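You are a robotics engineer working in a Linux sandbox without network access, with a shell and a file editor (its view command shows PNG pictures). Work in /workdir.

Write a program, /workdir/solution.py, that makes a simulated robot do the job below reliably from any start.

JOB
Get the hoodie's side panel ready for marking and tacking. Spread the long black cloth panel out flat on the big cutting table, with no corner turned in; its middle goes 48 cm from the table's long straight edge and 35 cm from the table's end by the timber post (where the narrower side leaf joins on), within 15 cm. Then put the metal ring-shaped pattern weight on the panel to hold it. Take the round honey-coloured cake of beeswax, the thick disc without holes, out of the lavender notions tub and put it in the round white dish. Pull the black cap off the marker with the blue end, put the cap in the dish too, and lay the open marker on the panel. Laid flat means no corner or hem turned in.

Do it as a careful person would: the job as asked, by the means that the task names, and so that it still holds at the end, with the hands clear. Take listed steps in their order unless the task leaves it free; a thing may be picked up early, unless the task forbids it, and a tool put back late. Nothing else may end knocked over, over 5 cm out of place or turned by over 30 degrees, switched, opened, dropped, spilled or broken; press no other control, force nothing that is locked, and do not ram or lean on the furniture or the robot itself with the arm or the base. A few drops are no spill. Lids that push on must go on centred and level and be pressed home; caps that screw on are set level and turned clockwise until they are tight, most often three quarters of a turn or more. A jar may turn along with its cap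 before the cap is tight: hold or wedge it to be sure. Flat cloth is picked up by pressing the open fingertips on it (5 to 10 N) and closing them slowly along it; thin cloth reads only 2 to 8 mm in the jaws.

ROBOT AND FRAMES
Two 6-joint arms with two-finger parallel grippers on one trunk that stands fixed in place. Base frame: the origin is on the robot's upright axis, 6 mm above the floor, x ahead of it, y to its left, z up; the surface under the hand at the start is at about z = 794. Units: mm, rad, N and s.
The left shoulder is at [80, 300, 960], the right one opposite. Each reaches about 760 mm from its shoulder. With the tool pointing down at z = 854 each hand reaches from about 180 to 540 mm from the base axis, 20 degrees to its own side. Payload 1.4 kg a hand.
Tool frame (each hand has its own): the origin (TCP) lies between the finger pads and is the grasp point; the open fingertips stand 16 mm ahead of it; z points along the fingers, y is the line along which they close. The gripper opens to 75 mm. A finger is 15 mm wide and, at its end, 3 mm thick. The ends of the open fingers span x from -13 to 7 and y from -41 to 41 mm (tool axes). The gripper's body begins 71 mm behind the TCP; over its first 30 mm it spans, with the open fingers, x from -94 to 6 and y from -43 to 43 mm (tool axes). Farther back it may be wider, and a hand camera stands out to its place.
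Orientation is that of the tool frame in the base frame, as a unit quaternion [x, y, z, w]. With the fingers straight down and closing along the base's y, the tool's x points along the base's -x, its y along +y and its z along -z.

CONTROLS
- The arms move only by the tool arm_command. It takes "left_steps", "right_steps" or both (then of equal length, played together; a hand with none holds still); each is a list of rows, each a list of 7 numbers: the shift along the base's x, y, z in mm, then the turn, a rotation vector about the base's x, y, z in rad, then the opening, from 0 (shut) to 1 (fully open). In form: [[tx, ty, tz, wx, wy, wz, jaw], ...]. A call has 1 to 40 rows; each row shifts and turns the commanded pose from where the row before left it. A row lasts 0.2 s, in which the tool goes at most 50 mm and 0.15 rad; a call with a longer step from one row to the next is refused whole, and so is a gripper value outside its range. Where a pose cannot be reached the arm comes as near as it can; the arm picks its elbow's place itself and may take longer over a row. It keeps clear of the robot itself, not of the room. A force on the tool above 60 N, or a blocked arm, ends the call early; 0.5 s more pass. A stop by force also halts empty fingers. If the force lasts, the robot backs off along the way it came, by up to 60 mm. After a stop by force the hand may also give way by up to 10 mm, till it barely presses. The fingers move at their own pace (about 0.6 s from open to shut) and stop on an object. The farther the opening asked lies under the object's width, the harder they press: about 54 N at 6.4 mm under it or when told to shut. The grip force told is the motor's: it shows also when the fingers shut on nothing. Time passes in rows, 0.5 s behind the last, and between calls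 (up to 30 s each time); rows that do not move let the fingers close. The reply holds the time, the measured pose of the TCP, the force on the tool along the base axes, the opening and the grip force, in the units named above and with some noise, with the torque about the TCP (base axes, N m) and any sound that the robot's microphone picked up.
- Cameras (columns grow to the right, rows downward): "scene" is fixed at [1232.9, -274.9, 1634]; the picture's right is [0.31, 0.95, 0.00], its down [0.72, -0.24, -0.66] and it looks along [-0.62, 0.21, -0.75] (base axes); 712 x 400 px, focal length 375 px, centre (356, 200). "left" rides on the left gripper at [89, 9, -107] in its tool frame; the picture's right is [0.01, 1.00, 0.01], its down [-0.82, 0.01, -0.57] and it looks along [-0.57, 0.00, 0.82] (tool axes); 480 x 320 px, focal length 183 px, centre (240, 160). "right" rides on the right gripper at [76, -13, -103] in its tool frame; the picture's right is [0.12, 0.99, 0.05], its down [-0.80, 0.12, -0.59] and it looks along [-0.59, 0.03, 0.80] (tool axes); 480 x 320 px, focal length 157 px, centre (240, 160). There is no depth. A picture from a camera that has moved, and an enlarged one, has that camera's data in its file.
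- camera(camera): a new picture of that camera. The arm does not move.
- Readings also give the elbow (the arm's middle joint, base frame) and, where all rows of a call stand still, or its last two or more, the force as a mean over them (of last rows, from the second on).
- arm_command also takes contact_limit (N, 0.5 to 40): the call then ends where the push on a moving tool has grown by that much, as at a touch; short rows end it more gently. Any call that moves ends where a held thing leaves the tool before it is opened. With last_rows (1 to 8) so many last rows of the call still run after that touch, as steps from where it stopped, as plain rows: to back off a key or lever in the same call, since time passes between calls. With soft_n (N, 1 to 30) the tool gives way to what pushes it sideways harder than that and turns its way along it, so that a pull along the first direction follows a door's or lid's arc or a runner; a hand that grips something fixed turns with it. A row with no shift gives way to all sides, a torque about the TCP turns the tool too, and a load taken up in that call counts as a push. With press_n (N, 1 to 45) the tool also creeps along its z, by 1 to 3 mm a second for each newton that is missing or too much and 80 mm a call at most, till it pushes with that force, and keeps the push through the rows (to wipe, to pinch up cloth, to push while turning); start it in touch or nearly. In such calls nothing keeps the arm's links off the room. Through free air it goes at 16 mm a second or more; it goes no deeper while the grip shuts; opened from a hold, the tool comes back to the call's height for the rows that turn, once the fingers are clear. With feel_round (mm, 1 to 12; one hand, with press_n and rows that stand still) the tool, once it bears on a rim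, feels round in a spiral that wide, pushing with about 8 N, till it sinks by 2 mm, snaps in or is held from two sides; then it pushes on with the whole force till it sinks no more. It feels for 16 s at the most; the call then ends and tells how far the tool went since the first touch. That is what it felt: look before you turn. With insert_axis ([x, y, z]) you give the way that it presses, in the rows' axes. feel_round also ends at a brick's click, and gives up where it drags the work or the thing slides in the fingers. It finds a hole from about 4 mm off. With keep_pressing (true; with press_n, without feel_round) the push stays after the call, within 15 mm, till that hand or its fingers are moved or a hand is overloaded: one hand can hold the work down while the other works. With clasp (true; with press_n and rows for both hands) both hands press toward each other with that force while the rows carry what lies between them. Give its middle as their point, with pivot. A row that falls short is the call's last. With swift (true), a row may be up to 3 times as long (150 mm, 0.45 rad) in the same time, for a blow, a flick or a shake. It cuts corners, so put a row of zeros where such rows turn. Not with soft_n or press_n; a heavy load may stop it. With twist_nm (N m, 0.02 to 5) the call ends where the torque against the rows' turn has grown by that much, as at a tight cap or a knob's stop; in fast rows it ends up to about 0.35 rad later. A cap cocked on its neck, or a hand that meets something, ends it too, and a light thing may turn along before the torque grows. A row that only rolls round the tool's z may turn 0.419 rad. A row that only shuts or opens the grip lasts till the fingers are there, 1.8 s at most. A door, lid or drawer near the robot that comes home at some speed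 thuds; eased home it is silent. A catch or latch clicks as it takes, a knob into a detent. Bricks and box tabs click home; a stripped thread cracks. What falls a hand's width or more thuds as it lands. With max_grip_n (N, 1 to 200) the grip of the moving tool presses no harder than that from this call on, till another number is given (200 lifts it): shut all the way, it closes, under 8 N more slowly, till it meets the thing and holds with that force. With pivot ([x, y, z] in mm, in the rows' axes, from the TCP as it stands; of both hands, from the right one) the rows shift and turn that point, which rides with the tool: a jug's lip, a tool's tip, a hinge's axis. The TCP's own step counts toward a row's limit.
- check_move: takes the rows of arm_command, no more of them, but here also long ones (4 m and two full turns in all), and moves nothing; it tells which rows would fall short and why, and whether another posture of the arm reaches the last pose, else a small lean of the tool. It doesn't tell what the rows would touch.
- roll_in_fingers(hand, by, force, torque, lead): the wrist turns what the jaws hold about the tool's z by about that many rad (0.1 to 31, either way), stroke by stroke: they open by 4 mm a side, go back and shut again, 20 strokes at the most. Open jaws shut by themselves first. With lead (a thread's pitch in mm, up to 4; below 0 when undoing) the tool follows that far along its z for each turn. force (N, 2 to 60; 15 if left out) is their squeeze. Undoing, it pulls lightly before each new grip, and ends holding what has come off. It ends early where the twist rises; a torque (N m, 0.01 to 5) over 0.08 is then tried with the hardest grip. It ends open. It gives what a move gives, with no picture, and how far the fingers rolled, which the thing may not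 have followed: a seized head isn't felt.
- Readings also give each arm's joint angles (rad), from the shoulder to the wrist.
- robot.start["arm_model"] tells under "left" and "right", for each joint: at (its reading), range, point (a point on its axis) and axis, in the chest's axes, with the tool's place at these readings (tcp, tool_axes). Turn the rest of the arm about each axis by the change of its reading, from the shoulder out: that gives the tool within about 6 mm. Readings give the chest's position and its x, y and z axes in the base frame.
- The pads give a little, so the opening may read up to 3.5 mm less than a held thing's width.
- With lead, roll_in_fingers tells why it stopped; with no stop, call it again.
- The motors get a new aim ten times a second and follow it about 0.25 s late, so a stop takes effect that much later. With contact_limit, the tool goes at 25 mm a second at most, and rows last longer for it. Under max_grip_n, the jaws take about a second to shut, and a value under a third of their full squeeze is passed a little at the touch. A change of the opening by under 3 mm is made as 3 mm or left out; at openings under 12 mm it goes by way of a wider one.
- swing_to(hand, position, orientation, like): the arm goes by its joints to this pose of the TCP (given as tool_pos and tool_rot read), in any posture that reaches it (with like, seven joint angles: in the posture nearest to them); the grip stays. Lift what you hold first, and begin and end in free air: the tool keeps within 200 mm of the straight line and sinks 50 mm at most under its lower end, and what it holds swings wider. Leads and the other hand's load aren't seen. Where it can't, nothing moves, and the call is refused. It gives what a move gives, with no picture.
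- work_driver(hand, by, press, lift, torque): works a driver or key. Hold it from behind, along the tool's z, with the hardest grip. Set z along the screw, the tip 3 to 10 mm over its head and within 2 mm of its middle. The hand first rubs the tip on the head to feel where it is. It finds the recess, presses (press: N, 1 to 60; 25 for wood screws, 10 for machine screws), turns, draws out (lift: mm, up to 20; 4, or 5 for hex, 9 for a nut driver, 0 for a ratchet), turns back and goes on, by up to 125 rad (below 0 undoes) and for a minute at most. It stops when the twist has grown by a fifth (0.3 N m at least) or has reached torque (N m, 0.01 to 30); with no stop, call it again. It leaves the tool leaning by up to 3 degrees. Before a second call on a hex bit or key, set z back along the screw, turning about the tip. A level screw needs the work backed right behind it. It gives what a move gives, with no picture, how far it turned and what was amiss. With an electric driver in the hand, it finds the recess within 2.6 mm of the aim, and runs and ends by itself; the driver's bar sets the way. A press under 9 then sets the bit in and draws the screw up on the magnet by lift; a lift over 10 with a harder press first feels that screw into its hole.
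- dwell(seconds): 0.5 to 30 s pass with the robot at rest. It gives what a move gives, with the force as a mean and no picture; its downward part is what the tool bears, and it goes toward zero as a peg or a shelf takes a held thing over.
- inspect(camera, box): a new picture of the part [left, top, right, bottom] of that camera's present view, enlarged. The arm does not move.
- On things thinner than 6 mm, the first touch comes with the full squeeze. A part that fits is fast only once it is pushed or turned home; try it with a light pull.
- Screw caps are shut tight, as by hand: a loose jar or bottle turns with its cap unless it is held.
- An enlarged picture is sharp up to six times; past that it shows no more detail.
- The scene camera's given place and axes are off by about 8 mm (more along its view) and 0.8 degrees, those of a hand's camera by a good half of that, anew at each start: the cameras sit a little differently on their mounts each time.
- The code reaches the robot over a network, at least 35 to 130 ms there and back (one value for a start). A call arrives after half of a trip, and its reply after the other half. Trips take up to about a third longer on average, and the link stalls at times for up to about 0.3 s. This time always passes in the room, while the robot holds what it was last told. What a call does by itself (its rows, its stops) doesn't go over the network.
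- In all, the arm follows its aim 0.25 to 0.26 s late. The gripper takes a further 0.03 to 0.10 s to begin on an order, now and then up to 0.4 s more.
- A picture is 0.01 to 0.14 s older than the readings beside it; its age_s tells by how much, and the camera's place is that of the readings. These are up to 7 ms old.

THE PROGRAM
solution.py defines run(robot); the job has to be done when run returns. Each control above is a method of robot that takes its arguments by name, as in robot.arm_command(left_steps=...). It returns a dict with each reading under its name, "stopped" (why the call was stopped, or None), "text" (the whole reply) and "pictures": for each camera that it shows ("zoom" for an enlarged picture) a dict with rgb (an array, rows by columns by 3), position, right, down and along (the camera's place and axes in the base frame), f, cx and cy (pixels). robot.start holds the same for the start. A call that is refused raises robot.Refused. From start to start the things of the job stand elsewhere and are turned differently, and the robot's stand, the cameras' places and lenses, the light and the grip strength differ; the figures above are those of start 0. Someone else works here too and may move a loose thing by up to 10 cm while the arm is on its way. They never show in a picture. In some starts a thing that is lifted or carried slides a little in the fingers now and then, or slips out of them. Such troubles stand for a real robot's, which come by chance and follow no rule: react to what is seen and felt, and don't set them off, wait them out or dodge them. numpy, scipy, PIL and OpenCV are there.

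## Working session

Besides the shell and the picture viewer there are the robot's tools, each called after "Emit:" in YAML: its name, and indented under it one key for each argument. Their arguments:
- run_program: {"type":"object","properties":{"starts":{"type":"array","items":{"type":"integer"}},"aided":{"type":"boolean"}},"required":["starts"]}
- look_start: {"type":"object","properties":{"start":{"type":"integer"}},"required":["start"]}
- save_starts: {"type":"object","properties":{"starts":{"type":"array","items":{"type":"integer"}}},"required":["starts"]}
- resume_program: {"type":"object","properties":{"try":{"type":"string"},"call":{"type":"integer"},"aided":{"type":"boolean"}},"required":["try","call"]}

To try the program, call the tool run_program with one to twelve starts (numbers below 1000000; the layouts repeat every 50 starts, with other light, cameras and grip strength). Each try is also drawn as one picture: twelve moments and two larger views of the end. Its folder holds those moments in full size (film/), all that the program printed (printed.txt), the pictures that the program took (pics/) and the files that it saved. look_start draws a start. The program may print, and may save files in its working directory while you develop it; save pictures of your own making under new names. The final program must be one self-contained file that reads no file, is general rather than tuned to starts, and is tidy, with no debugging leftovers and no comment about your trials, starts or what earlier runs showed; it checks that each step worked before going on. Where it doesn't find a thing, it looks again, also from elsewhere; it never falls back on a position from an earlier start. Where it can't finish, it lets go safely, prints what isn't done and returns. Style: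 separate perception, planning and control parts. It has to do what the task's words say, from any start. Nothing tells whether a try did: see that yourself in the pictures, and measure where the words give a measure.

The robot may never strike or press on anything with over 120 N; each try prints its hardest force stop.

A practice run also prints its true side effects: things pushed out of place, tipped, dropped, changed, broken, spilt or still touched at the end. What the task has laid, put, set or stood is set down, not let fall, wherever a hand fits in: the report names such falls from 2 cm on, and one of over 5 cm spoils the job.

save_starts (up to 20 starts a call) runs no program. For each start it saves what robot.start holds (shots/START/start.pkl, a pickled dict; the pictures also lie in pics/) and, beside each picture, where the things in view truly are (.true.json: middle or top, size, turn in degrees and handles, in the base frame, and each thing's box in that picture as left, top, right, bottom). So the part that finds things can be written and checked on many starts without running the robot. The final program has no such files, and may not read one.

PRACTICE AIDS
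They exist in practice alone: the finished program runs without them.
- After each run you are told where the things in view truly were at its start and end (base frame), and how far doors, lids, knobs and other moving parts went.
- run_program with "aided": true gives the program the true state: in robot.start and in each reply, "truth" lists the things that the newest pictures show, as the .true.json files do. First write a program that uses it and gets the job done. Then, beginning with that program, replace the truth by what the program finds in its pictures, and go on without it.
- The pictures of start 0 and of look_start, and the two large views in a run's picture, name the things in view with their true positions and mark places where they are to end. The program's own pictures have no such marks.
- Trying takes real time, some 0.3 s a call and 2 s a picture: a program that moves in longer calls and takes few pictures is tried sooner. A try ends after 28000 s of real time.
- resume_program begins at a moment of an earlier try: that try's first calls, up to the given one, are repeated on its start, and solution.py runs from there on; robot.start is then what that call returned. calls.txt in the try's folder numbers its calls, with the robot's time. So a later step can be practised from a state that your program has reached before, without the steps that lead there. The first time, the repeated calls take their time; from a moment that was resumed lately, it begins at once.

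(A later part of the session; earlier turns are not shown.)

```bash
cd /workdir && cat src/60_job.py
```

```text
# ======================================================================================
# The job
# ======================================================================================

class Kind(NamedTuple):
    """One of the things of the job: how it is found, its shape, and how it is gripped."""
    name: str
    find: Callable
    top: float                            # height over the table at which it is sighted
    radius: float                         # half its width between the fingers
    ends: tuple = None                    # of a long thing, along its axis from where it is sighted
    plan_grasp: Callable = None
    opening: float = MAX_OPENING
    grip_force: float = 50.0
    look_heights: tuple = (80, 50)        # from which a hand looks at it on the way down

    def spine(self, sighting):
        """Points along the thing's middle line."""
        if self.ends is None:
            return np.array([sighting.pos])
        return sighting.pos + np.outer(np.linspace(*self.ends, 7), sighting.axis)


DISH = Kind("dish", find_dish, DISH_HEIGHT, DISH_RADIUS)
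RING = Kind("ring weight", find_ring, RING_HEIGHT, RING_RADIUS, None, plan_ring_grasp,
            look_heights=(80, 45, 22))
WAX = Kind("beeswax", find_wax, TUB_FLOOR + WAX_HEIGHT, WAX_RADIUS, None, plan_wax_grasp,
           WAX_OPENING, 25.0)
MARKER = Kind("marker", find_marker, BAND_HEIGHT, MARKER_RADIUS,
              (-BAND_TO_END, MARKER_LENGTH - BAND_TO_END), plan_any_marker_grasp, MARKER_OPENING, 55.0)
CAP = Kind("cap", find_cap, CAP_RADIUS, CAP_RADIUS, (-15, 15), plan_cap_grasp, MARKER_OPENING, 45.0)

PARKING = {"left": Pose(np.array([250.0, 480, 1000]), attitude(30 * DEG, 10 * DEG)),
           "right": Pose(np.array([170.0, -600, 1000]), attitude(-40 * DEG, 10 * DEG))}
WAITING = Pose(np.array([470.0, -540, 0]), attitude(-25 * DEG, 15 * DEG))     # with a load
# Places from which the hands overlook the work area: hand, x, y, heading and tilt in degrees.
LOOKOUTS = (("right", 310, -300, 0, 3), ("right", 330, -110, 10, 5), ("right", 310, -480, 0, 3),
            ("right", 500, -330, 0, 15), ("right", 490, -170, 10, 15), ("left", 330, 90, -5, 5),
            ("left", 330, 250, 0, 3), ("right", 260, -200, -40, 0))
ATTEMPTS = 5


class Bench:
    """What is known of the work area, and the ways to look at it."""

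    def __init__(self, rig):
        self.rig = rig
        self.table_z = TABLE_Z
        self.edge = self.panel = self.tub = None
        self.other_cloth = []
        self.things = {}

    def obstacles(self, *without):
        """The table's edge and all that is known to stand on the table, but for these kinds."""
        z = self.table_z
        found = [Obstacle(outline, 0, z + 10) for outline in self.other_cloth]
        if self.edge:
            found.append(beyond(self.edge))
        if self.tub is not None:
            found.append(Obstacle(self.tub, 0, z + (TUB_HEIGHT if WAX in without else 100)))
        return found + [self.obstacle(kind) for kind in self.things if kind not in without]

    def obstacle(self, kind):
        return Obstacle(kind.spine(self.things[kind]), kind.radius, self.table_z + kind.top + 4)

    def travel(self, arm, pose, *without):
        """Takes a hand to a pose, or as near as it reaches, over whatever is in the way."""
        pose = need(arm.chain.within_reach(pose), f"the {arm.name} hand cannot reach there")
        pace = 25.0 if arm.load else 45.0
        if norm(pose.pos - arm.pose.pos) < 60 and norm(turn_of(pose.rot @ arm.pose.rot.T)) < 0.3:
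            arm.move(pose, pace)
        else:
            arm.play(plan_route(arm.chain, arm.aim, pose, arm.body(), self.obstacles(*without),
                                self.table_z, pace))

    def park(self, *arms):
        """Takes hands out of the way. A hand that holds something stays over the table."""
        for arm in arms or self.rig.arms:
            pose = WAITING.raised_to(self.table_z + 45) if arm.load else PARKING[arm.name]
            if norm(arm.aim.pos - pose.pos) > 40 and not (arm.load and arm is self.rig.left):
                self.travel(arm, pose)

    def note(self, kind, view, near=None):
        """Looks for a thing in a view, and remembers where it is if it is there."""
        if kind is not WAX and self.tub is not None:
            view = replace(view, hidden=view.hidden.copy())
            view.hide([0.88 * self.tub + 0.12 * self.tub.mean(axis=0)], 0)
        thing = kind.find(view, self.table_z + kind.top, near)
        if thing:
            self.things[kind] = thing
        return thing

    def glance(self, kind):
        """Looks for a thing with the scene camera: where it was, then all over the table."""
        known = self.things.get(kind)
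        middle = np.array([420.0, self.tub[:, 1].min() - 190, self.table_z])
        return (known and self.note(kind, self.rig.scene_view(known.pos, 130), known.pos)
                or self.note(kind, self.rig.scene_view(middle, 250)))

    def lookouts(self, near):
        """Views from the free hands, from one place after another, the nearest first."""
        def distance(lookout):
            return norm(near[:2] - [100, 0] - lookout[1:3])

        for name, x, y, yaw, tilt in sorted(LOOKOUTS, key=distance):
            arm = getattr(self.rig, name)
            if not arm.load:
                self.park(self.rig.other(arm))
                self.travel(arm, Pose(np.array([x, y, self.table_z + 165]),
                                      attitude(*degrees(yaw, tilt))))
                yield self.rig.hand_view(arm)

    def search(self, kind, near):
        """Finds a thing anywhere in the work area with the hands' cameras."""
        self.things.pop(kind, None)
        for view in self.lookouts(near):
            if self.note(kind, view, near) or self.note(kind, view):
                return self.things[kind]
        self.park()
        return need(self.glance(kind) or self.note(kind, self.rig.scene_view()),
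                    f"the {kind.name} is nowhere to be seen")

    def locate(self, kind):
        """Where a thing is now."""
        known = self.things.get(kind)
        usual = self.tub.mean(axis=0) - [0, 80, 0] if kind is WAX else WORK_MIDDLE
        return self.glance(kind) or self.search(kind, known.pos if known else usual)

    def first_seen(self, find, near, name):
        """What a finder sees with the scene camera, or else with a hand's camera."""
        self.park()
        for view in itertools.chain([self.rig.scene_view()], self.lookouts(near)):
            found = find(view, self.table_z)
            if found is not None:
                return found, view
        raise Trouble(f"the {name} is nowhere to be seen")

    def see_panel(self):
        near = self.panel.middle if self.panel else WORK_MIDDLE
        self.panel, view = self.first_seen(find_panel, near, "panel")
        self.other_cloth = find_other_cloth(view, self.panel)
        return self.panel

    def see_furniture(self):
        self.tub, _ = self.first_seen(find_tub, WORK_MIDDLE, "tub")
        self.edge, _ = self.first_seen(find_long_edge, WORK_MIDDLE, "table's long edge")

    def see_table_end(self):
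        """A point on the table's end, from the scene camera or else from the left hand."""
        arm, end = self.rig.left, find_table_end(self.rig.scene_view(), self.edge)
        for y in (150, 50, 250):
            if end is None:
                self.travel(arm, Pose(np.array([580, y, self.table_z + 200]), attitude(0, 38 * DEG)))
                end = find_table_end(self.rig.hand_view(arm), self.edge)
        need(end is not None, "the table's end is not to be seen")
        return end

    def calibrate(self, arm, bare):
        """Finds how a hand's camera sits, from its fingertips against a bare part of the table."""
        toward = flat(bare - arm.chain.foot)
        tilt = np.arctan2(norm(toward) - 470, 150) - 33 * DEG
        arm.jaw = MAX_OPENING
        for yaw in yaw_of(toward) + degrees(4, -4, 12, -12, -24, -40):
            if arm.camera_shift is None:
                self.park(self.rig.other(arm))
                place = at_height(arm.chain.foot + 470 * heading(yaw), self.table_z + 160)
                self.travel(arm, Pose(place, attitude(yaw, tilt)))
                pos, rot = arm.pose
                view = self.rig.hand_view(arm).moved(pos, rot.T, -pos)
                arm.camera_shift = find_camera_shift(view, arm.opening)

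    def align_scene_camera(self):
        """Shifts the scene camera so that it sees the panel where the right hand does."""
        arm, panel = self.rig.right, self.panel
        for back in (130, 170, 90):
            self.travel(arm, Pose(panel.middle - back * heading(panel.yaw) + 100 * UP,
                                  attitude(panel.yaw)))
            by_hand = match_panel(self.rig.hand_view(arm), panel)
            by_scene = match_panel(self.rig.scene_view(), panel)
            if by_hand and by_scene:
                shift = flat(by_hand.middle - by_scene.middle)
                self.rig.scene_shift += shift
                return shift
        raise Trouble("the right hand does not see the panel")

    def felt_table(self, arm):
        """Takes the table's height from fingertips that stand on it."""
        rise = arm.pose.carry(TIP_CORNER)[2] - self.table_z
        self.table_z += rise
        self.edge.point[2] += rise
        self.rig.scene_shift[2] += rise


class Handler:
    """Takes things up and sets them down."""

    def __init__(self, rig, bench):
        self.rig, self.bench = rig, bench
        self.made_room = False

    def close_in(self, arm, kind, plan_grasp):
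        """Lowers a hand over a thing look by look, anew if it has moved; returns the grasp."""
        bench = self.bench
        for _ in range(4):
            bench.park(self.rig.other(arm))
            thing = bench.things[kind]
            grasp = plan_grasp(arm.chain, thing, bench.obstacles(kind))
            for height in kind.look_heights:
                need(grasp, f"the {kind.name} is out of the {arm.name} hand's reach")
                stand_off = 20 * backward(grasp) if kind is WAX else 0
                bench.travel(arm, grasp.shifted(height * UP + stand_off))
                seen = bench.note(kind, self.rig.hand_view(arm), thing.pos)
                if not seen:
                    bench.search(kind, thing.pos)
                if not seen or norm(flat(seen.pos - thing.pos)) > 30:
                    break
                grasp = (grasp.shifted(seen.pos - thing.pos) if seen.axis is None
                         else plan_grasp(arm.chain, seen, bench.obstacles(kind)))
                thing = seen
            else:
                return need(grasp, f"the {kind.name} is out of the {arm.name} hand's reach")
        raise Trouble(f"the {kind.name} was not seen twice in the same place")

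    def make_room(self, arm, grasp):
        """Makes room for the fingers on both sides of the wax, where it is hemmed in in the tub.

        With the fingertips on its top it is slid away from the wall and half way back. Its
        upright side moves small things along without upsetting them.
        """
        side = grasp.rot[:, 1] * np.sign((self.bench.tub.mean(axis=0) - grasp.pos) @ grasp.rot[:, 1])
        arm.open_to(13)
        need(arm.touch_down(grasp.shifted(WAX_HEIGHT * UP), 8, 12), "the fingers felt no beeswax")
        arm.push([arm.pose], -5 * UP)
        arm.shove(20 * side)
        arm.shove(-11 * side)
        arm.lift_off(25)
        arm.open_to(WAX_OPENING)

    def take(self, arm, kind, plan_grasp):
        """Grips a thing where it lies, and lifts it."""
        if arm.load:
            self.put_aside(arm)
        arm.jaw = kind.opening
        grasp = self.close_in(arm, kind, plan_grasp)
        if kind is WAX and Obstacle(self.bench.tub).aside(grasp.pos) < 0 and not self.made_room:
            self.make_room(arm, grasp)
            self.made_room = True
            grasp = self.close_in(arm, kind, plan_grasp)
        tilt = tilt_of(grasp.rot)
        if kind is RING:
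            grasp = levelled(grasp, self.bench.things[kind])
        touched = arm.touch_down(grasp, kind.top + 4, 15)
        if kind is WAX:
            arm.open_to(2 * kind.radius + 2)          # slip in between it and its neighbours
            arm.sink(Pose(at_height(arm.pose.pos, grasp.pos[2]), grasp.rot), 10)
        elif touched and arm is self.rig.right and abs(arm.pose.pos[2] - grasp.pos[2]) < 12:
            self.bench.felt_table(arm)
        arm.ease()
        arm.grip(Load(kind, grasp.local(kind.spine(self.bench.things[kind])), tilt))
        del self.bench.things[kind]
        arm.lift_off(14 if kind is WAX else 25)
        if kind is WAX:
            for back, up in ((12, 35), (20, 65)):
                arm.move(grasp.shifted(back * backward(grasp) + up * UP))

    def able(self, arms, kind, plan_grasp):
        """The first of these hands that can grasp a thing, or None."""
        thing, obstacles = self.bench.things[kind], self.bench.obstacles(kind)
        return next((arm for arm in arms if plan_grasp(arm.chain, thing, obstacles)), None)

    def fetch(self, kind, arms, plan_grasp=None):
        """Gets a thing into one of these hands; if it lies awkwardly, it is moved first."""
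        plan_grasp = plan_grasp or kind.plan_grasp
        for _ in range(3):
            for arm in self.rig.arms:
                if arm.holds(kind) and arm in arms:
                    return arm
                if arm.holds(kind):
                    self.put_aside(arm)
            self.bench.locate(kind)
            arm = self.able(arms, kind, plan_grasp)
            if arm:
                self.take(arm, kind, plan_grasp)
                return arm
            helper = need(self.able(self.rig.arms[::-1], kind, kind.plan_grasp),
                          f"the {kind.name} is out of reach")
            self.take(helper, kind, kind.plan_grasp)
            self.put_aside(helper)
        raise Trouble(f"the {kind.name} cannot be brought to hand")

    def set_down(self, arm, pose, late=25):
        """Lowers what a hand holds until it bears, at most `late` below the pose, and lets go."""
        kind, spine, _ = arm.load
        if arm.touch_down(pose, 10, late):
            arm.ease()
        points = arm.pose.carry(spine)
        arm.open_to(arm.opening + 10)
        axis = kind.ends and unit(flat(points[-1] - points[0]))
        self.bench.things[kind] = Sighting(points[0] - (kind.ends[0] * axis if kind.ends else 0), axis)
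        arm.lift_off(45)

    def put_aside(self, arm, keep_clear=None):
        """Sets what a hand holds down on a bare spot of the table."""
        bench, (kind, spine, tilt) = self.bench, arm.load
        keep_clear = bench.panel.outline if keep_clear is None else keep_clear
        obstacles = bench.obstacles() + [Obstacle(keep_clear, 0, bench.table_z)]
        spot = need(plan_spare_spot(arm.chain, spine, tilt, self.rig.right.chain, bench.table_z,
                                    obstacles), f"there is no bare spot for the {kind.name}")
        bench.park(self.rig.other(arm))
        bench.travel(arm, spot.shifted(35 * UP))
        self.set_down(arm, spot)
        bench.park(arm)

    def put_on_panel(self, arm, plan_spot):
        """Sets what a hand holds down on the panel, following the panel if that is moved."""
        bench = self.bench
        for _ in range(3):
            middle = at_height(bench.panel.middle, bench.table_z + 2)
            panel = bench.panel.moved(middle, bench.panel.yaw)
            spot = need(plan_spot(panel), f"the panel has no spot for the {arm.load.kind.name}")
            bench.travel(arm, spot.shifted(35 * UP))
            now = match_panel(self.rig.scene_view(), panel)
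            if not now or norm(now.middle - panel.middle) < 12:
                break
            bench.panel = now
        self.set_down(arm, spot)

    def put_in_dish(self, arm, plan_spot, late):
        """Sets what a hand holds down in the dish, as the hand's own camera sees the dish."""
        bench = self.bench
        for _ in range(4):
            dish = bench.things.get(DISH) or bench.locate(DISH)
            spot = need(plan_spot(dish), f"the {arm.name} hand cannot reach into the dish")
            bench.travel(arm, spot.shifted(65 * UP), arm.load.kind)
            seen = fit_dish(self.rig.hand_view(arm), dish.pos) or bench.locate(DISH)
            bench.things[DISH] = seen
            if norm(flat(seen.pos - dish.pos)) < 25:
                self.set_down(arm, spot.shifted(seen.pos - dish.pos), late)
                return
        raise Trouble("the dish was not seen twice in the same place")


class Job:
    """The steps of the job. Each one starts from the state of things and can be tried again."""

    def __init__(self, robot):
        self.rig = Rig(robot)
        self.left, self.right = self.rig.arms
        self.bench = Bench(self.rig)
        self.handler = Handler(self.rig, self.bench)
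        self.goal = self.spread = None
        self.uncapped = False

    def steps(self):
        """Each step's name, what does it, and what tells that it is done."""
        return (("spreading the panel", self.spread_panel, self.panel_is_spread),
                ("weighting the panel", self.weight_panel, lambda: self.is_on_panel(RING)),
                ("putting the beeswax in the dish", self.move_wax, lambda: self.is_in_dish(WAX)),
                ("pulling the cap off", self.pull_cap, lambda: self.uncapped),
                ("putting the cap in the dish", self.move_cap, lambda: self.is_in_dish(CAP)),
                ("laying the marker on the panel", self.lay_marker,
                 lambda: self.is_on_panel(MARKER)))

    def get_ready(self):
        bench = self.bench
        for arm in self.rig.arms:
            arm.jaw = MAX_OPENING
            arm.line(arm.aim.raised_to(960))
        bench.see_furniture()
        bench.see_panel()
        end = bench.see_table_end()
        for arm in self.rig.arms:
            bench.calibrate(arm, bench.edge.goal(end))
        end += bench.align_scene_camera()
        bench.see_furniture()
        self.spread, self.goal = bench.see_panel(), bench.edge.goal(end)

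    # ---- Checks

    def panel_miss(self):
        return norm(flat(self.bench.panel.middle - self.goal))

    def things_within(self, outlines):
        """The kinds of things that were last seen within any of these outlines, or touching."""
        areas = [Obstacle(outline) for outline in outlines]
        return [kind for kind, thing in self.bench.things.items()
                if kind is not DISH and room_beside(kind.spine(thing), areas) < kind.radius + 3]

    def panel_is_flat(self):
        """Whether its hem reaches as far as it should; things that lie on it may hide a corner."""
        panel = self.bench.panel
        slack = 30 if self.things_within([panel.outline]) else 8
        dbg('flat', panel.shortfall(self.spread).max(), panel.area / self.spread.area, 'miss', self.panel_miss(), 'goal', self.goal)
        return panel.shortfall(self.spread).max() < slack and panel.area > 0.85 * self.spread.area

    def panel_is_spread(self):
        self.bench.see_panel()
        return self.panel_is_flat() and self.panel_miss() < GOAL_TOLERANCE - 8

    def lying(self, kind):
        """The middle line of a thing as it lies, with the hands clear; None if it is held."""
        if any(arm.holds(kind) for arm in self.rig.arms):
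            return None
        self.bench.park()
        return kind.spine(self.bench.locate(kind))

    def is_on_panel(self, kind):
        points = self.lying(kind)
        if points is None:
            return False
        outside = Obstacle(self.bench.see_panel().outline).aside(points)
        dbg('on panel', kind.name, outside)
        return np.median(outside) < -15 and outside.max() < 20

    def is_in_dish(self, kind):
        points = self.lying(kind)
        if points is None:
            return False
        off = norm(flat(points.mean(axis=0) - self.bench.locate(DISH).pos))
        dbg('in dish', kind.name, off)
        return off < DISH_RADIUS - kind.radius

    # ---- The panel

    def spread_panel(self):
        """Draws the panel most of the way, smooths it if need be, and pushes it the rest."""
        self.bench.see_panel()
        if self.panel_miss() > GOAL_TOLERANCE + SLIDE_LEAD:
            self.slide(SLIDE_LEAD)
        for _ in range(2):
            if not self.panel_is_flat():
                self.drag(plan_smoothing(self.right.chain, self.bench.panel, self.spread))
        if self.panel_miss() > GOAL_TOLERANCE - 40:
            self.slide(0.0)

    def slide(self, ahead):
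        bench = self.bench
        for kind in (RING, DISH, MARKER):
            bench.locate(kind)
        self.drag(plan_slide(self.right.chain, bench.see_panel(), self.goal, ahead, bench.obstacles()))

    def drag(self, way):
        """Clears the panel's way, presses the open fingertips on it and takes it along."""
        bench, arm, panel = self.bench, self.right, self.bench.panel
        need(way, "the hand cannot take the panel where it belongs")
        hems = [pose.carry(way[0].local(panel.outline)) for pose in way]
        if arm.load:
            self.handler.put_aside(arm, np.vstack(hems))
        for kind in self.things_within(hems):
            self.handler.put_aside(self.handler.fetch(kind, [arm]), np.vstack(hems))
        arm.jaw = SLIDE_OPENING
        bench.park(self.left)
        bench.travel(arm, way[0].shifted(50 * UP))
        now = match_panel(self.rig.scene_view(), panel)
        need(now and norm(now.middle - panel.middle) < 20, "the panel is no longer where it was")
        need(arm.touch_down(way[0], 22, 35), "the fingers felt no table under the panel")
        bench.felt_table(arm)
        way = [pose.shifted((arm.pose.pos[2] - way[0].pos[2]) * UP) for pose in way]
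        arm.push(way[:1], -7 * UP)
        arm.push(way[1:], -7 * UP + 1.5 * unit(flat(way[-1].pos - way[0].pos)))
        arm.lift_off(45)
        bench.see_panel()

    def weight_panel(self):
        arm = self.handler.fetch(RING, [self.right])
        self.handler.put_on_panel(arm, lambda panel: plan_ring_spot(
            arm.chain, panel, arm.load.tilt, self.bench.obstacles()))

    # ---- The wax

    def reaching_dish(self, arms, tilt):
        """Those of the hands that reach into the dish."""
        dish = self.bench.locate(DISH).pos
        return [arm for arm in arms
                if plan_wax_spot(arm.chain, dish - 20 * UP, tilt, [])]

    def move_wax(self):
        """Sets the wax on the dish's floor, a little to one side to leave room for the cap."""
        def plan_spot(dish):
            away = unit(flat(dish.pos - self.left.chain.foot))
            return plan_wax_spot(arm.chain, dish.pos + 5 * away - (DISH_HEIGHT - DISH_FLOOR) * UP,
                                 arm.load.tilt, self.bench.obstacles(WAX, DISH))

        arm = self.handler.fetch(WAX, self.reaching_dish([self.right, self.left], WAX_TILT))
        self.handler.put_in_dish(arm, plan_spot, 25)

    # ---- The marker

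    def pull_cap(self):
        holder, puller = self.right, self.left
        if holder.holds(MARKER):
            self.handler.put_aside(holder)            # to take a fresh hold
        self.handler.fetch(MARKER, [holder], plan_marker_grasp)
        self.bench.travel(holder, Meeting.barrel)
        holder.settle(Meeting.barrel, 3)
        self.grip_cap()
        start = puller.pose
        self.uncapped = need(self.rig.pull_apart(puller, holder, Meeting.to_tip),
                             "the cap does not come off")
        puller.line(start.shifted(25 * Meeting.to_tip))

    def grip_cap(self):
        """Finds the held marker's cap from several sides, and grips it."""
        arm, views = self.left, []
        arm.jaw = CAP_OPENING
        lookouts = [Pose.putting(arm.camera, place, Meeting.looking)
                    for place in Meeting.camera_places]
        self.bench.travel(arm, lookouts[0].shifted([-30, 60, 0]))
        for lookout in lookouts:
            arm.move(lookout, 20)
            views.append(self.rig.hand_view(arm, mask_other=False))
        hinge = Meeting.barrel.rot[:, 1]
        axes = [turn(angle * hinge) @ Meeting.to_tip for angle in np.arange(-36, 37, 6) * DEG]
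        cap = need(find_held_cap(views, Meeting.grip, axes),
                   "the cap is not to be seen on the held marker")
        grasp = Meeting.cap.shifted(cap.pos - Meeting.place)
        before = grasp.shifted(grasp.rot @ [-25, 0, -28])
        arm.move(before.shifted(35 * UP), 20)
        arm.move(before)
        arm.settle(grasp)
        if cap.axis @ Meeting.to_tip < np.cos(10 * DEG):      # it has swivelled: steer it back
            arm.open_to(2 * CAP_RADIUS + 10)
            arm.settle(grasp.shifted(GRIP_TO_CAP * (Meeting.to_tip - cap.axis)))
        arm.grip(self.load_of_puller(CAP, 0.0))

    @staticmethod
    def load_of_puller(kind, behind_cap):
        sighting = Sighting(Meeting.place - behind_cap * Meeting.to_tip, Meeting.to_tip)
        return Load(kind, Meeting.cap.local(kind.spine(sighting)), CAP_TILT - 10 * DEG)

    def move_cap(self):
        bench = self.bench
        need(self.uncapped, "the cap is still on the marker")
        bench.park(self.right)
        wax, dish = bench.things.get(WAX), bench.things.get(DISH)
        wax_offset = wax.pos - dish.pos if wax and dish else 0
        arm = self.handler.fetch(CAP, self.reaching_dish([self.left, self.right], CAP_TILT))
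        self.handler.put_in_dish(arm, lambda dish: plan_cap_spot(
            arm.chain, dish.pos, dish.pos + wax_offset, arm.load.spine,
            bench.obstacles(WAX, DISH)), -2)

    def lay_marker(self):
        need(self.uncapped, "the cap is still on the marker")
        arm = self.handler.fetch(MARKER, [self.right], plan_marker_grasp)
        self.bench.park(self.left)
        self.handler.put_on_panel(arm, lambda panel: plan_marker_spot(
            arm.chain, panel, self.bench.obstacles()))

    # ---- When something goes wrong

    def attempt(self, name, do, done, check_first=False):
        """Does a step until it is seen to be done; tells whether it is."""
        for tried in range(ATTEMPTS):
            try:
                if (tried or check_first) and done():
                    return True
                do()
                if done():
                    return True
                print(f"{name}: not right yet")
            except Trouble as trouble:
                print(f"{name}: {trouble}")
                self.get_clear()
        return False

    def get_clear(self):
        """After a trouble: parts the hands if both are at the marker, and lifts them clear."""
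        self.uncapped |= self.rig.heard_pop
        with suppress(Trouble):
            self.rig.rest()
        if self.left.holds(CAP) and not self.right.holds(MARKER) and not self.uncapped:
            self.left.load = self.load_of_puller(MARKER, BAND_TO_GRIP + GRIP_TO_CAP)
        with suppress(Trouble):
            if self.right.holds(MARKER) and not self.uncapped:
                self.rig.play({arm: [arm.pose] for arm in self.rig.arms})
                if norm(self.left.pose.pos - Meeting.place) < 80:
                    self.left.open_to(CAP_OPENING)
                    self.left.line(self.left.pose.shifted(self.left.pose.rot @ [-35, 0, -45]))
        for arm in self.rig.arms:
            with suppress(Trouble):
                if arm.pose.pos[2] < self.bench.table_z + 50:
                    arm.lift_off(50)

    def finish(self):
        """Sets down whatever is still held, and takes the hands clear."""
        for arm in self.rig.arms:
            with suppress(Trouble):
                if arm.load:
                    self.handler.put_aside(arm)
                self.bench.park(arm)


def run(robot):
    job = Job(robot)
    steps, done = job.steps(), []
    if job.attempt("measuring out the panel's place", job.get_ready, lambda: job.goal is not None):
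        done = [step for step in steps if job.attempt(*step)]
        done = [step for step in done if job.attempt(*step, check_first=True)]
    job.finish()
    if len(done) < len(steps):
        print("Not done: " + ", ".join(step[0] for step in steps if step not in done))
```

```bash
cd /workdir && cat src/50_control.py && cat dev/wrap.py dev/calls.py && grep -n "wax" -i src/40_plan.py src/10_base.py
```

```text
# ======================================================================================
# Control
# ======================================================================================

class Trouble(Exception):
    """A step did not go as it should; the message tells what was seen or felt."""


def need(result, trouble):
    """Passes a result on; where there is none, raises this trouble."""
    if not result:
        raise Trouble(trouble)
    return result


class Load(NamedTuple):
    """What a hand holds."""
    kind: "Kind"
    spine: np.ndarray                     # points of its middle line, in the tool frame
    tilt: float                           # of the hand, when the thing lies level


class Arm:
    """One arm with its hand. Its joints are soft, so the pose it aims at is kept track of."""

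    def __init__(self, rig, name):
        self.rig, self.name = rig, name
        start = rig.readings
        self.chain = Chain(start["arm_model"][name], np.array(start["chest position"]))
        self.aim, self.jaw = self.pose, min(self.opening, MAX_OPENING)
        self.load = None
        self.camera = self.pose.local(np.array(start["pictures"][name]["position"]))
        self.camera_shift = None

    def reading(self, key):
        return np.array(self.rig.readings[f"{self.name}_{key}"], float)

    @property
    def pose(self):
        return Pose(self.reading("tool_pos"), Rotation.from_quat(self.reading("tool_rot")).as_matrix())

    @property
    def opening(self):
        return float(self.reading("opening"))

    def body(self):
        """Points of the hand and of what it holds, in the tool frame."""
        hand = hand_points(max(self.opening, self.jaw))
        if not self.load:
            return hand
        girth = self.load.kind.radius * COMPASS[::6] @ attitude(0, self.load.tilt)
        return np.vstack([hand, *(point + girth for point in self.load.spine)])

    def holds(self, kind):
        return bool(self.load) and self.load.kind is kind

    def play(self, poses, **options):
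        self.rig.play({self: poses}, **options)

    def line(self, pose, pace=30.0):
        """Takes the aim straight to a pose, or as near as the arm reaches."""
        if self.chain.solve(pose, 0.02) is None:
            pose = self.chain.within_reach(pose)
        self.play(pose and self.aim.line_to(pose, pace))

    def move(self, pose, pace=12.0):
        """A straight move that ends in this pose itself, by aiming off as much as the arm sags."""
        now = self.pose
        self.line(Pose(self.aim.pos + pose.pos - now.pos, pose.rot @ now.rot.T @ self.aim.rot), pace)

    def settle(self, pose, tolerance=2.0):
        for _ in range(4):
            self.move(pose)
            if norm(self.pose.pos - pose.pos) < tolerance:
                return

    def touch_down(self, pose, early, late):
        """Lowers the hand onto a pose, feeling from `early` above it to `late` below it.

        The hand has touched when it stays behind its sinking aim; tells whether it has.
        """
        self.move(pose.shifted((early + 12) * UP))
        self.move(pose.shifted(early * UP), 6.0)
        return self.sink(pose, late)

    def sink(self, pose, late):
        free_lag, borne = self.pose.pos[2] - self.aim.pos[2], 0.0
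        while self.pose.pos[2] > pose.pos[2] - late:
            before = self.pose.pos
            self.line(Pose(self.aim.pos + 0.7 * flat(pose.pos - before) - 5 * UP,
                           turn(0.5 * turn_of(pose.rot @ self.pose.rot.T)) @ self.aim.rot), 6.0)
            lag = self.pose.pos[2] - self.aim.pos[2]
            if before[2] - self.pose.pos[2] > 3:
                free_lag = lag
            borne = lag - free_lag
            if borne > 8 and lag > 12 or self.reading("wrist_force")[2] > 10:
                return True
        return False

    def ease(self):
        """Lets up on what the hand stands on."""
        self.line(self.aim.shifted(6 * UP))

    def lift_off(self, height):
        """Takes the load off the fingertips where they are, then rises."""
        here = self.pose
        self.play(self.aim.line_to(here, 10.0) + here.line_to(here.shifted(8 * UP), 8.0))
        self.move(self.chain.within_reach(here.shifted(height * UP)) or here)

    def push(self, poses, force, pace=8.0):
        """Goes through the poses while pushing on what the hand touches with this force."""
        aims = [self.aim]
        for pose in poses:
            aim = self.chain.pushing(pose, force)
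            if aim is None:
                raise Trouble(f"the {self.name} hand cannot push there")
            aims += aims[-1].line_to(aim, pace)
        self.play(aims[1:])

    def shove(self, shift):
        """Takes along what the fingertips press on, until they have gone this far."""
        way, end = unit(shift), self.pose.pos + shift
        for most in (norm(shift), 6, 4, 3):
            to_go = (end - self.pose.pos) @ way
            if to_go > 1.5:
                self.line(self.aim.shifted(min(to_go, most) * way), 2.0)

    def open_to(self, opening):
        self.jaw, self.load = min(opening, MAX_OPENING), None
        self.play([self.aim])

    def grip(self, load):
        """Shuts the fingers on a thing; lets go again if they do not stop at its width."""
        self.jaw = 0.0
        self.play([self.aim] * 4, max_grip_n=load.kind.grip_force)
        shut = self.opening
        if abs(shut - 2 * load.kind.radius) > 5:
            self.open_to(shut + 12)
            raise Trouble(f"the fingers shut to {shut:.0f} mm, which is not the {load.kind.name}")
        self.load = load


class Rig:
    """The robot: its latest readings, its two arms and its cameras."""

    def __init__(self, robot):
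        self.robot, self.readings = robot, robot.start
        self.arms = self.left, self.right = Arm(self, "left"), Arm(self, "right")
        self.scene_camera = View.of(robot.start["pictures"]["scene"])
        self.scene_shift = np.zeros(3)
        self.heard_pop = False

    def other(self, arm):
        return self.left if arm is self.right else self.right

    def play(self, ways, **options):
        """Aims each of these arms at its poses one after the other, a row each."""
        for arm, poses in ways.items():
            need(poses and all(poses), f"the {arm.name} hand cannot reach there")
        for first in range(0, max(map(len, ways.values())), 40):
            steps = {}
            for arm, poses in ways.items():
                aims = [arm.aim, *poses[first:first + 40]]
                steps[f"{arm.name}_steps"] = [
                    [*map(float, [*(b.pos - a.pos), *turn_of(b.rot @ a.rot.T), arm.jaw / MAX_OPENING])]
                    for a, b in zip(aims, aims[1:])]
            try:
                self.readings = self.robot.arm_command(**steps, **options)
            except self.robot.Refused as refusal:
                raise Trouble(f"a move was refused: {refusal}") from refusal
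            cut_short = self.readings["stopped"] or (
                "out of reach" in self.readings["text"] and "an arm fell short of its aim")
            for arm, poses in ways.items():
                arm.aim = arm.pose if cut_short else poses[first:first + 40][-1]
            self.heard_pop |= "heard: pop" in self.readings["text"]
            self.check_loads()
            need(not cut_short, cut_short)

    def check_loads(self):
        empty = [arm for arm in self.arms if arm.load and arm.opening < 1.2 * arm.load.kind.radius]
        lost = " and the ".join(arm.load.kind.name for arm in empty)
        for arm in empty:
            arm.load = None
        need(not empty, f"the {lost} slipped out of the fingers")

    def rest(self):
        """Lets the arms and fingers come to rest."""
        self.readings = self.robot.dwell(seconds=1.5)
        self.check_loads()

    def pull_apart(self, puller, holder, direction):
        """Pulls harder and harder with both hands; tells whether what they hold has come apart."""
        pulls = {puller: direction, holder: -direction}
        aims = {arm: arm.aim for arm in pulls}
        span = (puller.pose.pos - holder.pose.pos) @ direction
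        most = min(arm.chain.strength(aims[arm], direction) for arm in pulls)

        def ramp(first, last):
            self.play({arm: [arm.chain.pushing(aims[arm], force * pull)
                             for force in most * np.linspace(first, last, 13)[1:]]
                       for arm, pull in pulls.items()})

        for first, last in itertools.pairwise((0, 0.4, 0.5, 0.6, 0.7, 0.8, 0.9, 1)):
            ramp(first, last)
            dbg('pull', last * most, (puller.pose.pos - holder.pose.pos) @ direction - span)
            if (puller.pose.pos - holder.pose.pos) @ direction > span + 50:
                return True
        ramp(1, 0)
        return False

    def mask_arms(self, view, arms, carrier=None):
        for arm in arms:
            parts = [arm.pose.carry(part) for part in hand_parts(arm.opening)]
            if arm is not carrier:
                joints = arm.chain.links(arm.reading("joint angles")[arm.chain.used])[0]
                girth = box(*[(-35, 35)] * 3)
                parts += [arm.pose.carry(part) for part in CAMERA_PARTS]
                parts += [np.vstack([a + girth, b + girth]) for a, b in zip(joints, joints[1:5])]
            view.hide(parts, 3 if arm is carrier else 20)
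        return view

    def hand_view(self, arm, mask_other=True):
        view = View.of(self.robot.camera(camera=arm.name)["pictures"][arm.name])
        if arm.camera_shift is not None:
            view.origin += arm.pose.rot @ arm.camera_shift
        return self.mask_arms(view, self.arms if mask_other else [arm], arm)

    def scene_view(self, near=None, half_size=0.0):
        """The scene camera's view, or the part of it around a place, enlarged."""
        if near is None:
            picture = self.robot.camera(camera="scene")["pictures"]["scene"]
        else:
            camera, near = self.scene_camera, near - self.scene_shift
            size = np.array(camera.hidden.shape[::-1])
            half = np.array([1.2, 1.0]) * half_size * camera.focal / camera.depth(near)
            middle = np.clip(camera.project(near), half, size - half)
            frame = np.concatenate([middle - half, middle + half]).astype(int).tolist()
            picture = self.robot.inspect(camera="scene", box=frame)["pictures"]["zoom"]
        view = View.of(picture)
        view.origin += self.scene_shift
        return self.mask_arms(view, self.arms)


# ---- dev wrapper
import pickle, builtins, time, traceback
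np.set_printoptions(precision=1,suppress=True,linewidth=200)
LOG=[];TRUTH={};_out=open('trace.txt','w')
def dbg(*a): builtins.print(f'[{len(LOG)-1}]',*a,file=_out,flush=True)
def print(*a): dbg('PRINT',*a); builtins.print(*a)
def caller():
    return '<'.join(f.name for f in traceback.extract_stack()[-9:-2][::-1] if f.name not in('command','play','call','run','main','<module>','<lambda>'))
class Spy:
    def __init__(s,r): s._r=r; s.start=r.start; s.Refused=r.Refused; s.note('start',r.start,{})
    def note(s,tag,rep,kw):
        LOG.append((tag,dict(rep,kw=kw)))
        for x in rep.get('truth') or []: TRUTH[x['name']]=x
    def __getattr__(s,n):
        f=getattr(s._r,n)
        def call(**kw):
            rep=f(**kw); s.note(caller(),rep,kw)
            if n=='arm_command':
                ex=[l for l in rep['text'].split('\n') if not l.startswith(('t:','left_','right_','chest','right joints','left joints','stops so'))]
                if ex: dbg('TEXT',ex)
            return rep
        return call
_play=Arm.play
def play(self,poses,**o):
    try: _play(self,poses,**o)
    finally: dbg(f"t={self.rig.readings['t']:.0f} {self.name[0]} n={len(poses or [])}",self.pose.pos,'lag',self.pose.pos-self.aim.pos,turn_of(self.pose.rot@self.aim.rot.T)/DEG,'F',self.reading('wrist_force'),'T',self.reading('torque')*10,'o',self.opening,caller()[:50])
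Arm.play=play
def _spyfind(name):
    f=globals()[name]
    def g(view,*a,**k):
        r=f(view,*a,**k); d=r
        if isinstance(r,Panel): d=(r.middle,round(r.yaw/DEG),round(r.length),round(r.area))
        elif isinstance(r,np.ndarray) and r.ndim>1: d=r.mean(0)
        dbg(name,d); CALLS.append((len(LOG)-1,name,replace(view,rgb=view.rgb.astype(np.uint8)).__dict__,[x.__dict__ if isinstance(x,(Panel,Edge)) else x for x in a])); return r
    globals()[name]=g
CALLS=[]
for _n in [n for n in list(globals()) if n in('find_ring','find_dish','find_wax','find_marker','find_cap','find_panel','match_panel','find_table','find_table_end','find_camera_shift','find_tub')]: _spyfind(_n)
for _k in ('RING','WAX','DISH','MARKER','CAP'): globals()[_k]=globals()[_k]._replace(find=globals()[globals()[_k].find.__name__])
def DEVSHOT(job): job.rig.robot.camera(camera='left')
_run=globals().get('run')
def run(robot):
    try: (globals().get('main') or _run)(Spy(robot))
    except Exception:
        dbg(traceback.format_exc()); print("CRASH",traceback.format_exc()[-160:])
    finally: pickle.dump(LOG,open('log.pkl','wb')); pickle.dump(CALLS,open('calls.pkl','wb'))
def cloth():
    c=TRUTH['black side panel']; return c['centre'],c['lies_open'],c['top_z']
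import sys,pickle,glob,numpy as np,cv2
sys.path.insert(0,'/workdir/dev')
import sol
from sol import *
sol.dbg=lambda *a:None
np.set_printoptions(precision=1,suppress=True,linewidth=200)
def calls(pat,name,tagpart=''):
    for d in sorted(glob.glob('/workdir/runs/'+pat)):
        try: C=pickle.load(open(d+'/calls.pkl','rb')); L=pickle.load(open(d+'/log.pkl','rb'))
        except Exception: continue
        T={}; j=0
        for i,n,v,a in C:
            while j<=i:
                for x in L[j][1].get('truth') or []: T[x['name']]=x
                j+=1
            if n==name and tagpart in L[i][0]:
                v=View(**v); v.rgb=v.rgb.astype(np.float32)
                yield d.split('/')[-1].replace('_start','/')+f':{i}',v,a,dict(T),(L[i][0],next(L[k][1] for k in range(i,-1,-1) if 'right_tool_rot' in L[k][1]))
def show(ims,labels,cols,out='/workdir/view/a.png',w=None):
    from PIL import Image
    o=[]
    for im,l in zip(ims,labels):
        im=np.clip(im,0,255).astype(np.uint8)
        if w: im=cv2.resize(im,(w,int(w*im.shape[0]/im.shape[1])),interpolation=cv2.INTER_AREA if w<im.shape[1] else cv2.INTER_CUBIC)
        im=im.copy(); cv2.putText(im,l,(3,12),0,0.4,(255,0,0),1); o.append(im)
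    h=max(i.shape[0] for i in o); W=max(i.shape[1] for i in o); o=[np.pad(i,((0,h-i.shape[0]),(0,W-i.shape[1]),(0,0))) for i in o]
    while len(o)%cols: o.append(np.zeros_like(o[0]))
    Image.fromarray(np.vstack([np.hstack(o[i:i+cols]) for i in range(0,len(o),cols)])).save(out)
src/40_plan.py:12:WAX_OPENING, WAX_TILT = 54.0, 30 * DEG
src/40_plan.py:170:def plan_wax_grasp(chain, wax, obstacles):
src/40_plan.py:171:    """A grasp across the wax that faces its bulky neighbour, so that the fingers pass beside it."""
src/40_plan.py:172:    foot = wax.pos - WAX_HEIGHT * UP
src/40_plan.py:174:    if wax.axis is None or outside == obstacles:
src/40_plan.py:178:        yaws = [(30 * abs(off), yaw_of(wax.axis) + off) for off in degrees(0, 5, -5, 10, -10)]
src/40_plan.py:179:    poses = ((cost + 30 * abs(tilt - WAX_TILT), standing(foot, attitude(yaw, tilt)))
src/40_plan.py:180:             for cost, yaw in yaws for tilt in WAX_TILT + degrees(0, 3, 6, -8))
src/40_plan.py:181:    return plan_pose(chain, poses, WAX_OPENING, outside)
src/40_plan.py:242:def plan_wax_spot(chain, spot, tilt, obstacles):
src/40_plan.py:246:    return plan_pose(chain, poses, WAX_OPENING, obstacles)
src/40_plan.py:249:def plan_cap_spot(chain, dish, wax, cap, obstacles):
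src/40_plan.py:250:    """The pose that lays the cap into the dish beside the wax; `cap` is its axis in the hand."""
src/40_plan.py:257:        score = (min(norm(flat(spot - wax)), 38) - 8 * abs(axis @ side) - 25 * abs(axis[2])
src/10_base.py:3:The panel is slid flat to its place and weighted with the ring, the beeswax goes into the dish,
src/10_base.py:31:WAX_RADIUS, WAX_TOP_RADIUS, WAX_HEIGHT = 22.0, 20.8, 16.0
src/10_base.py:32:WAX_PROFILE = ((19.5, 0), (21.4, 2.5), (21.4, 13.5), (19.5, 16))      # radius, depth under its top
```

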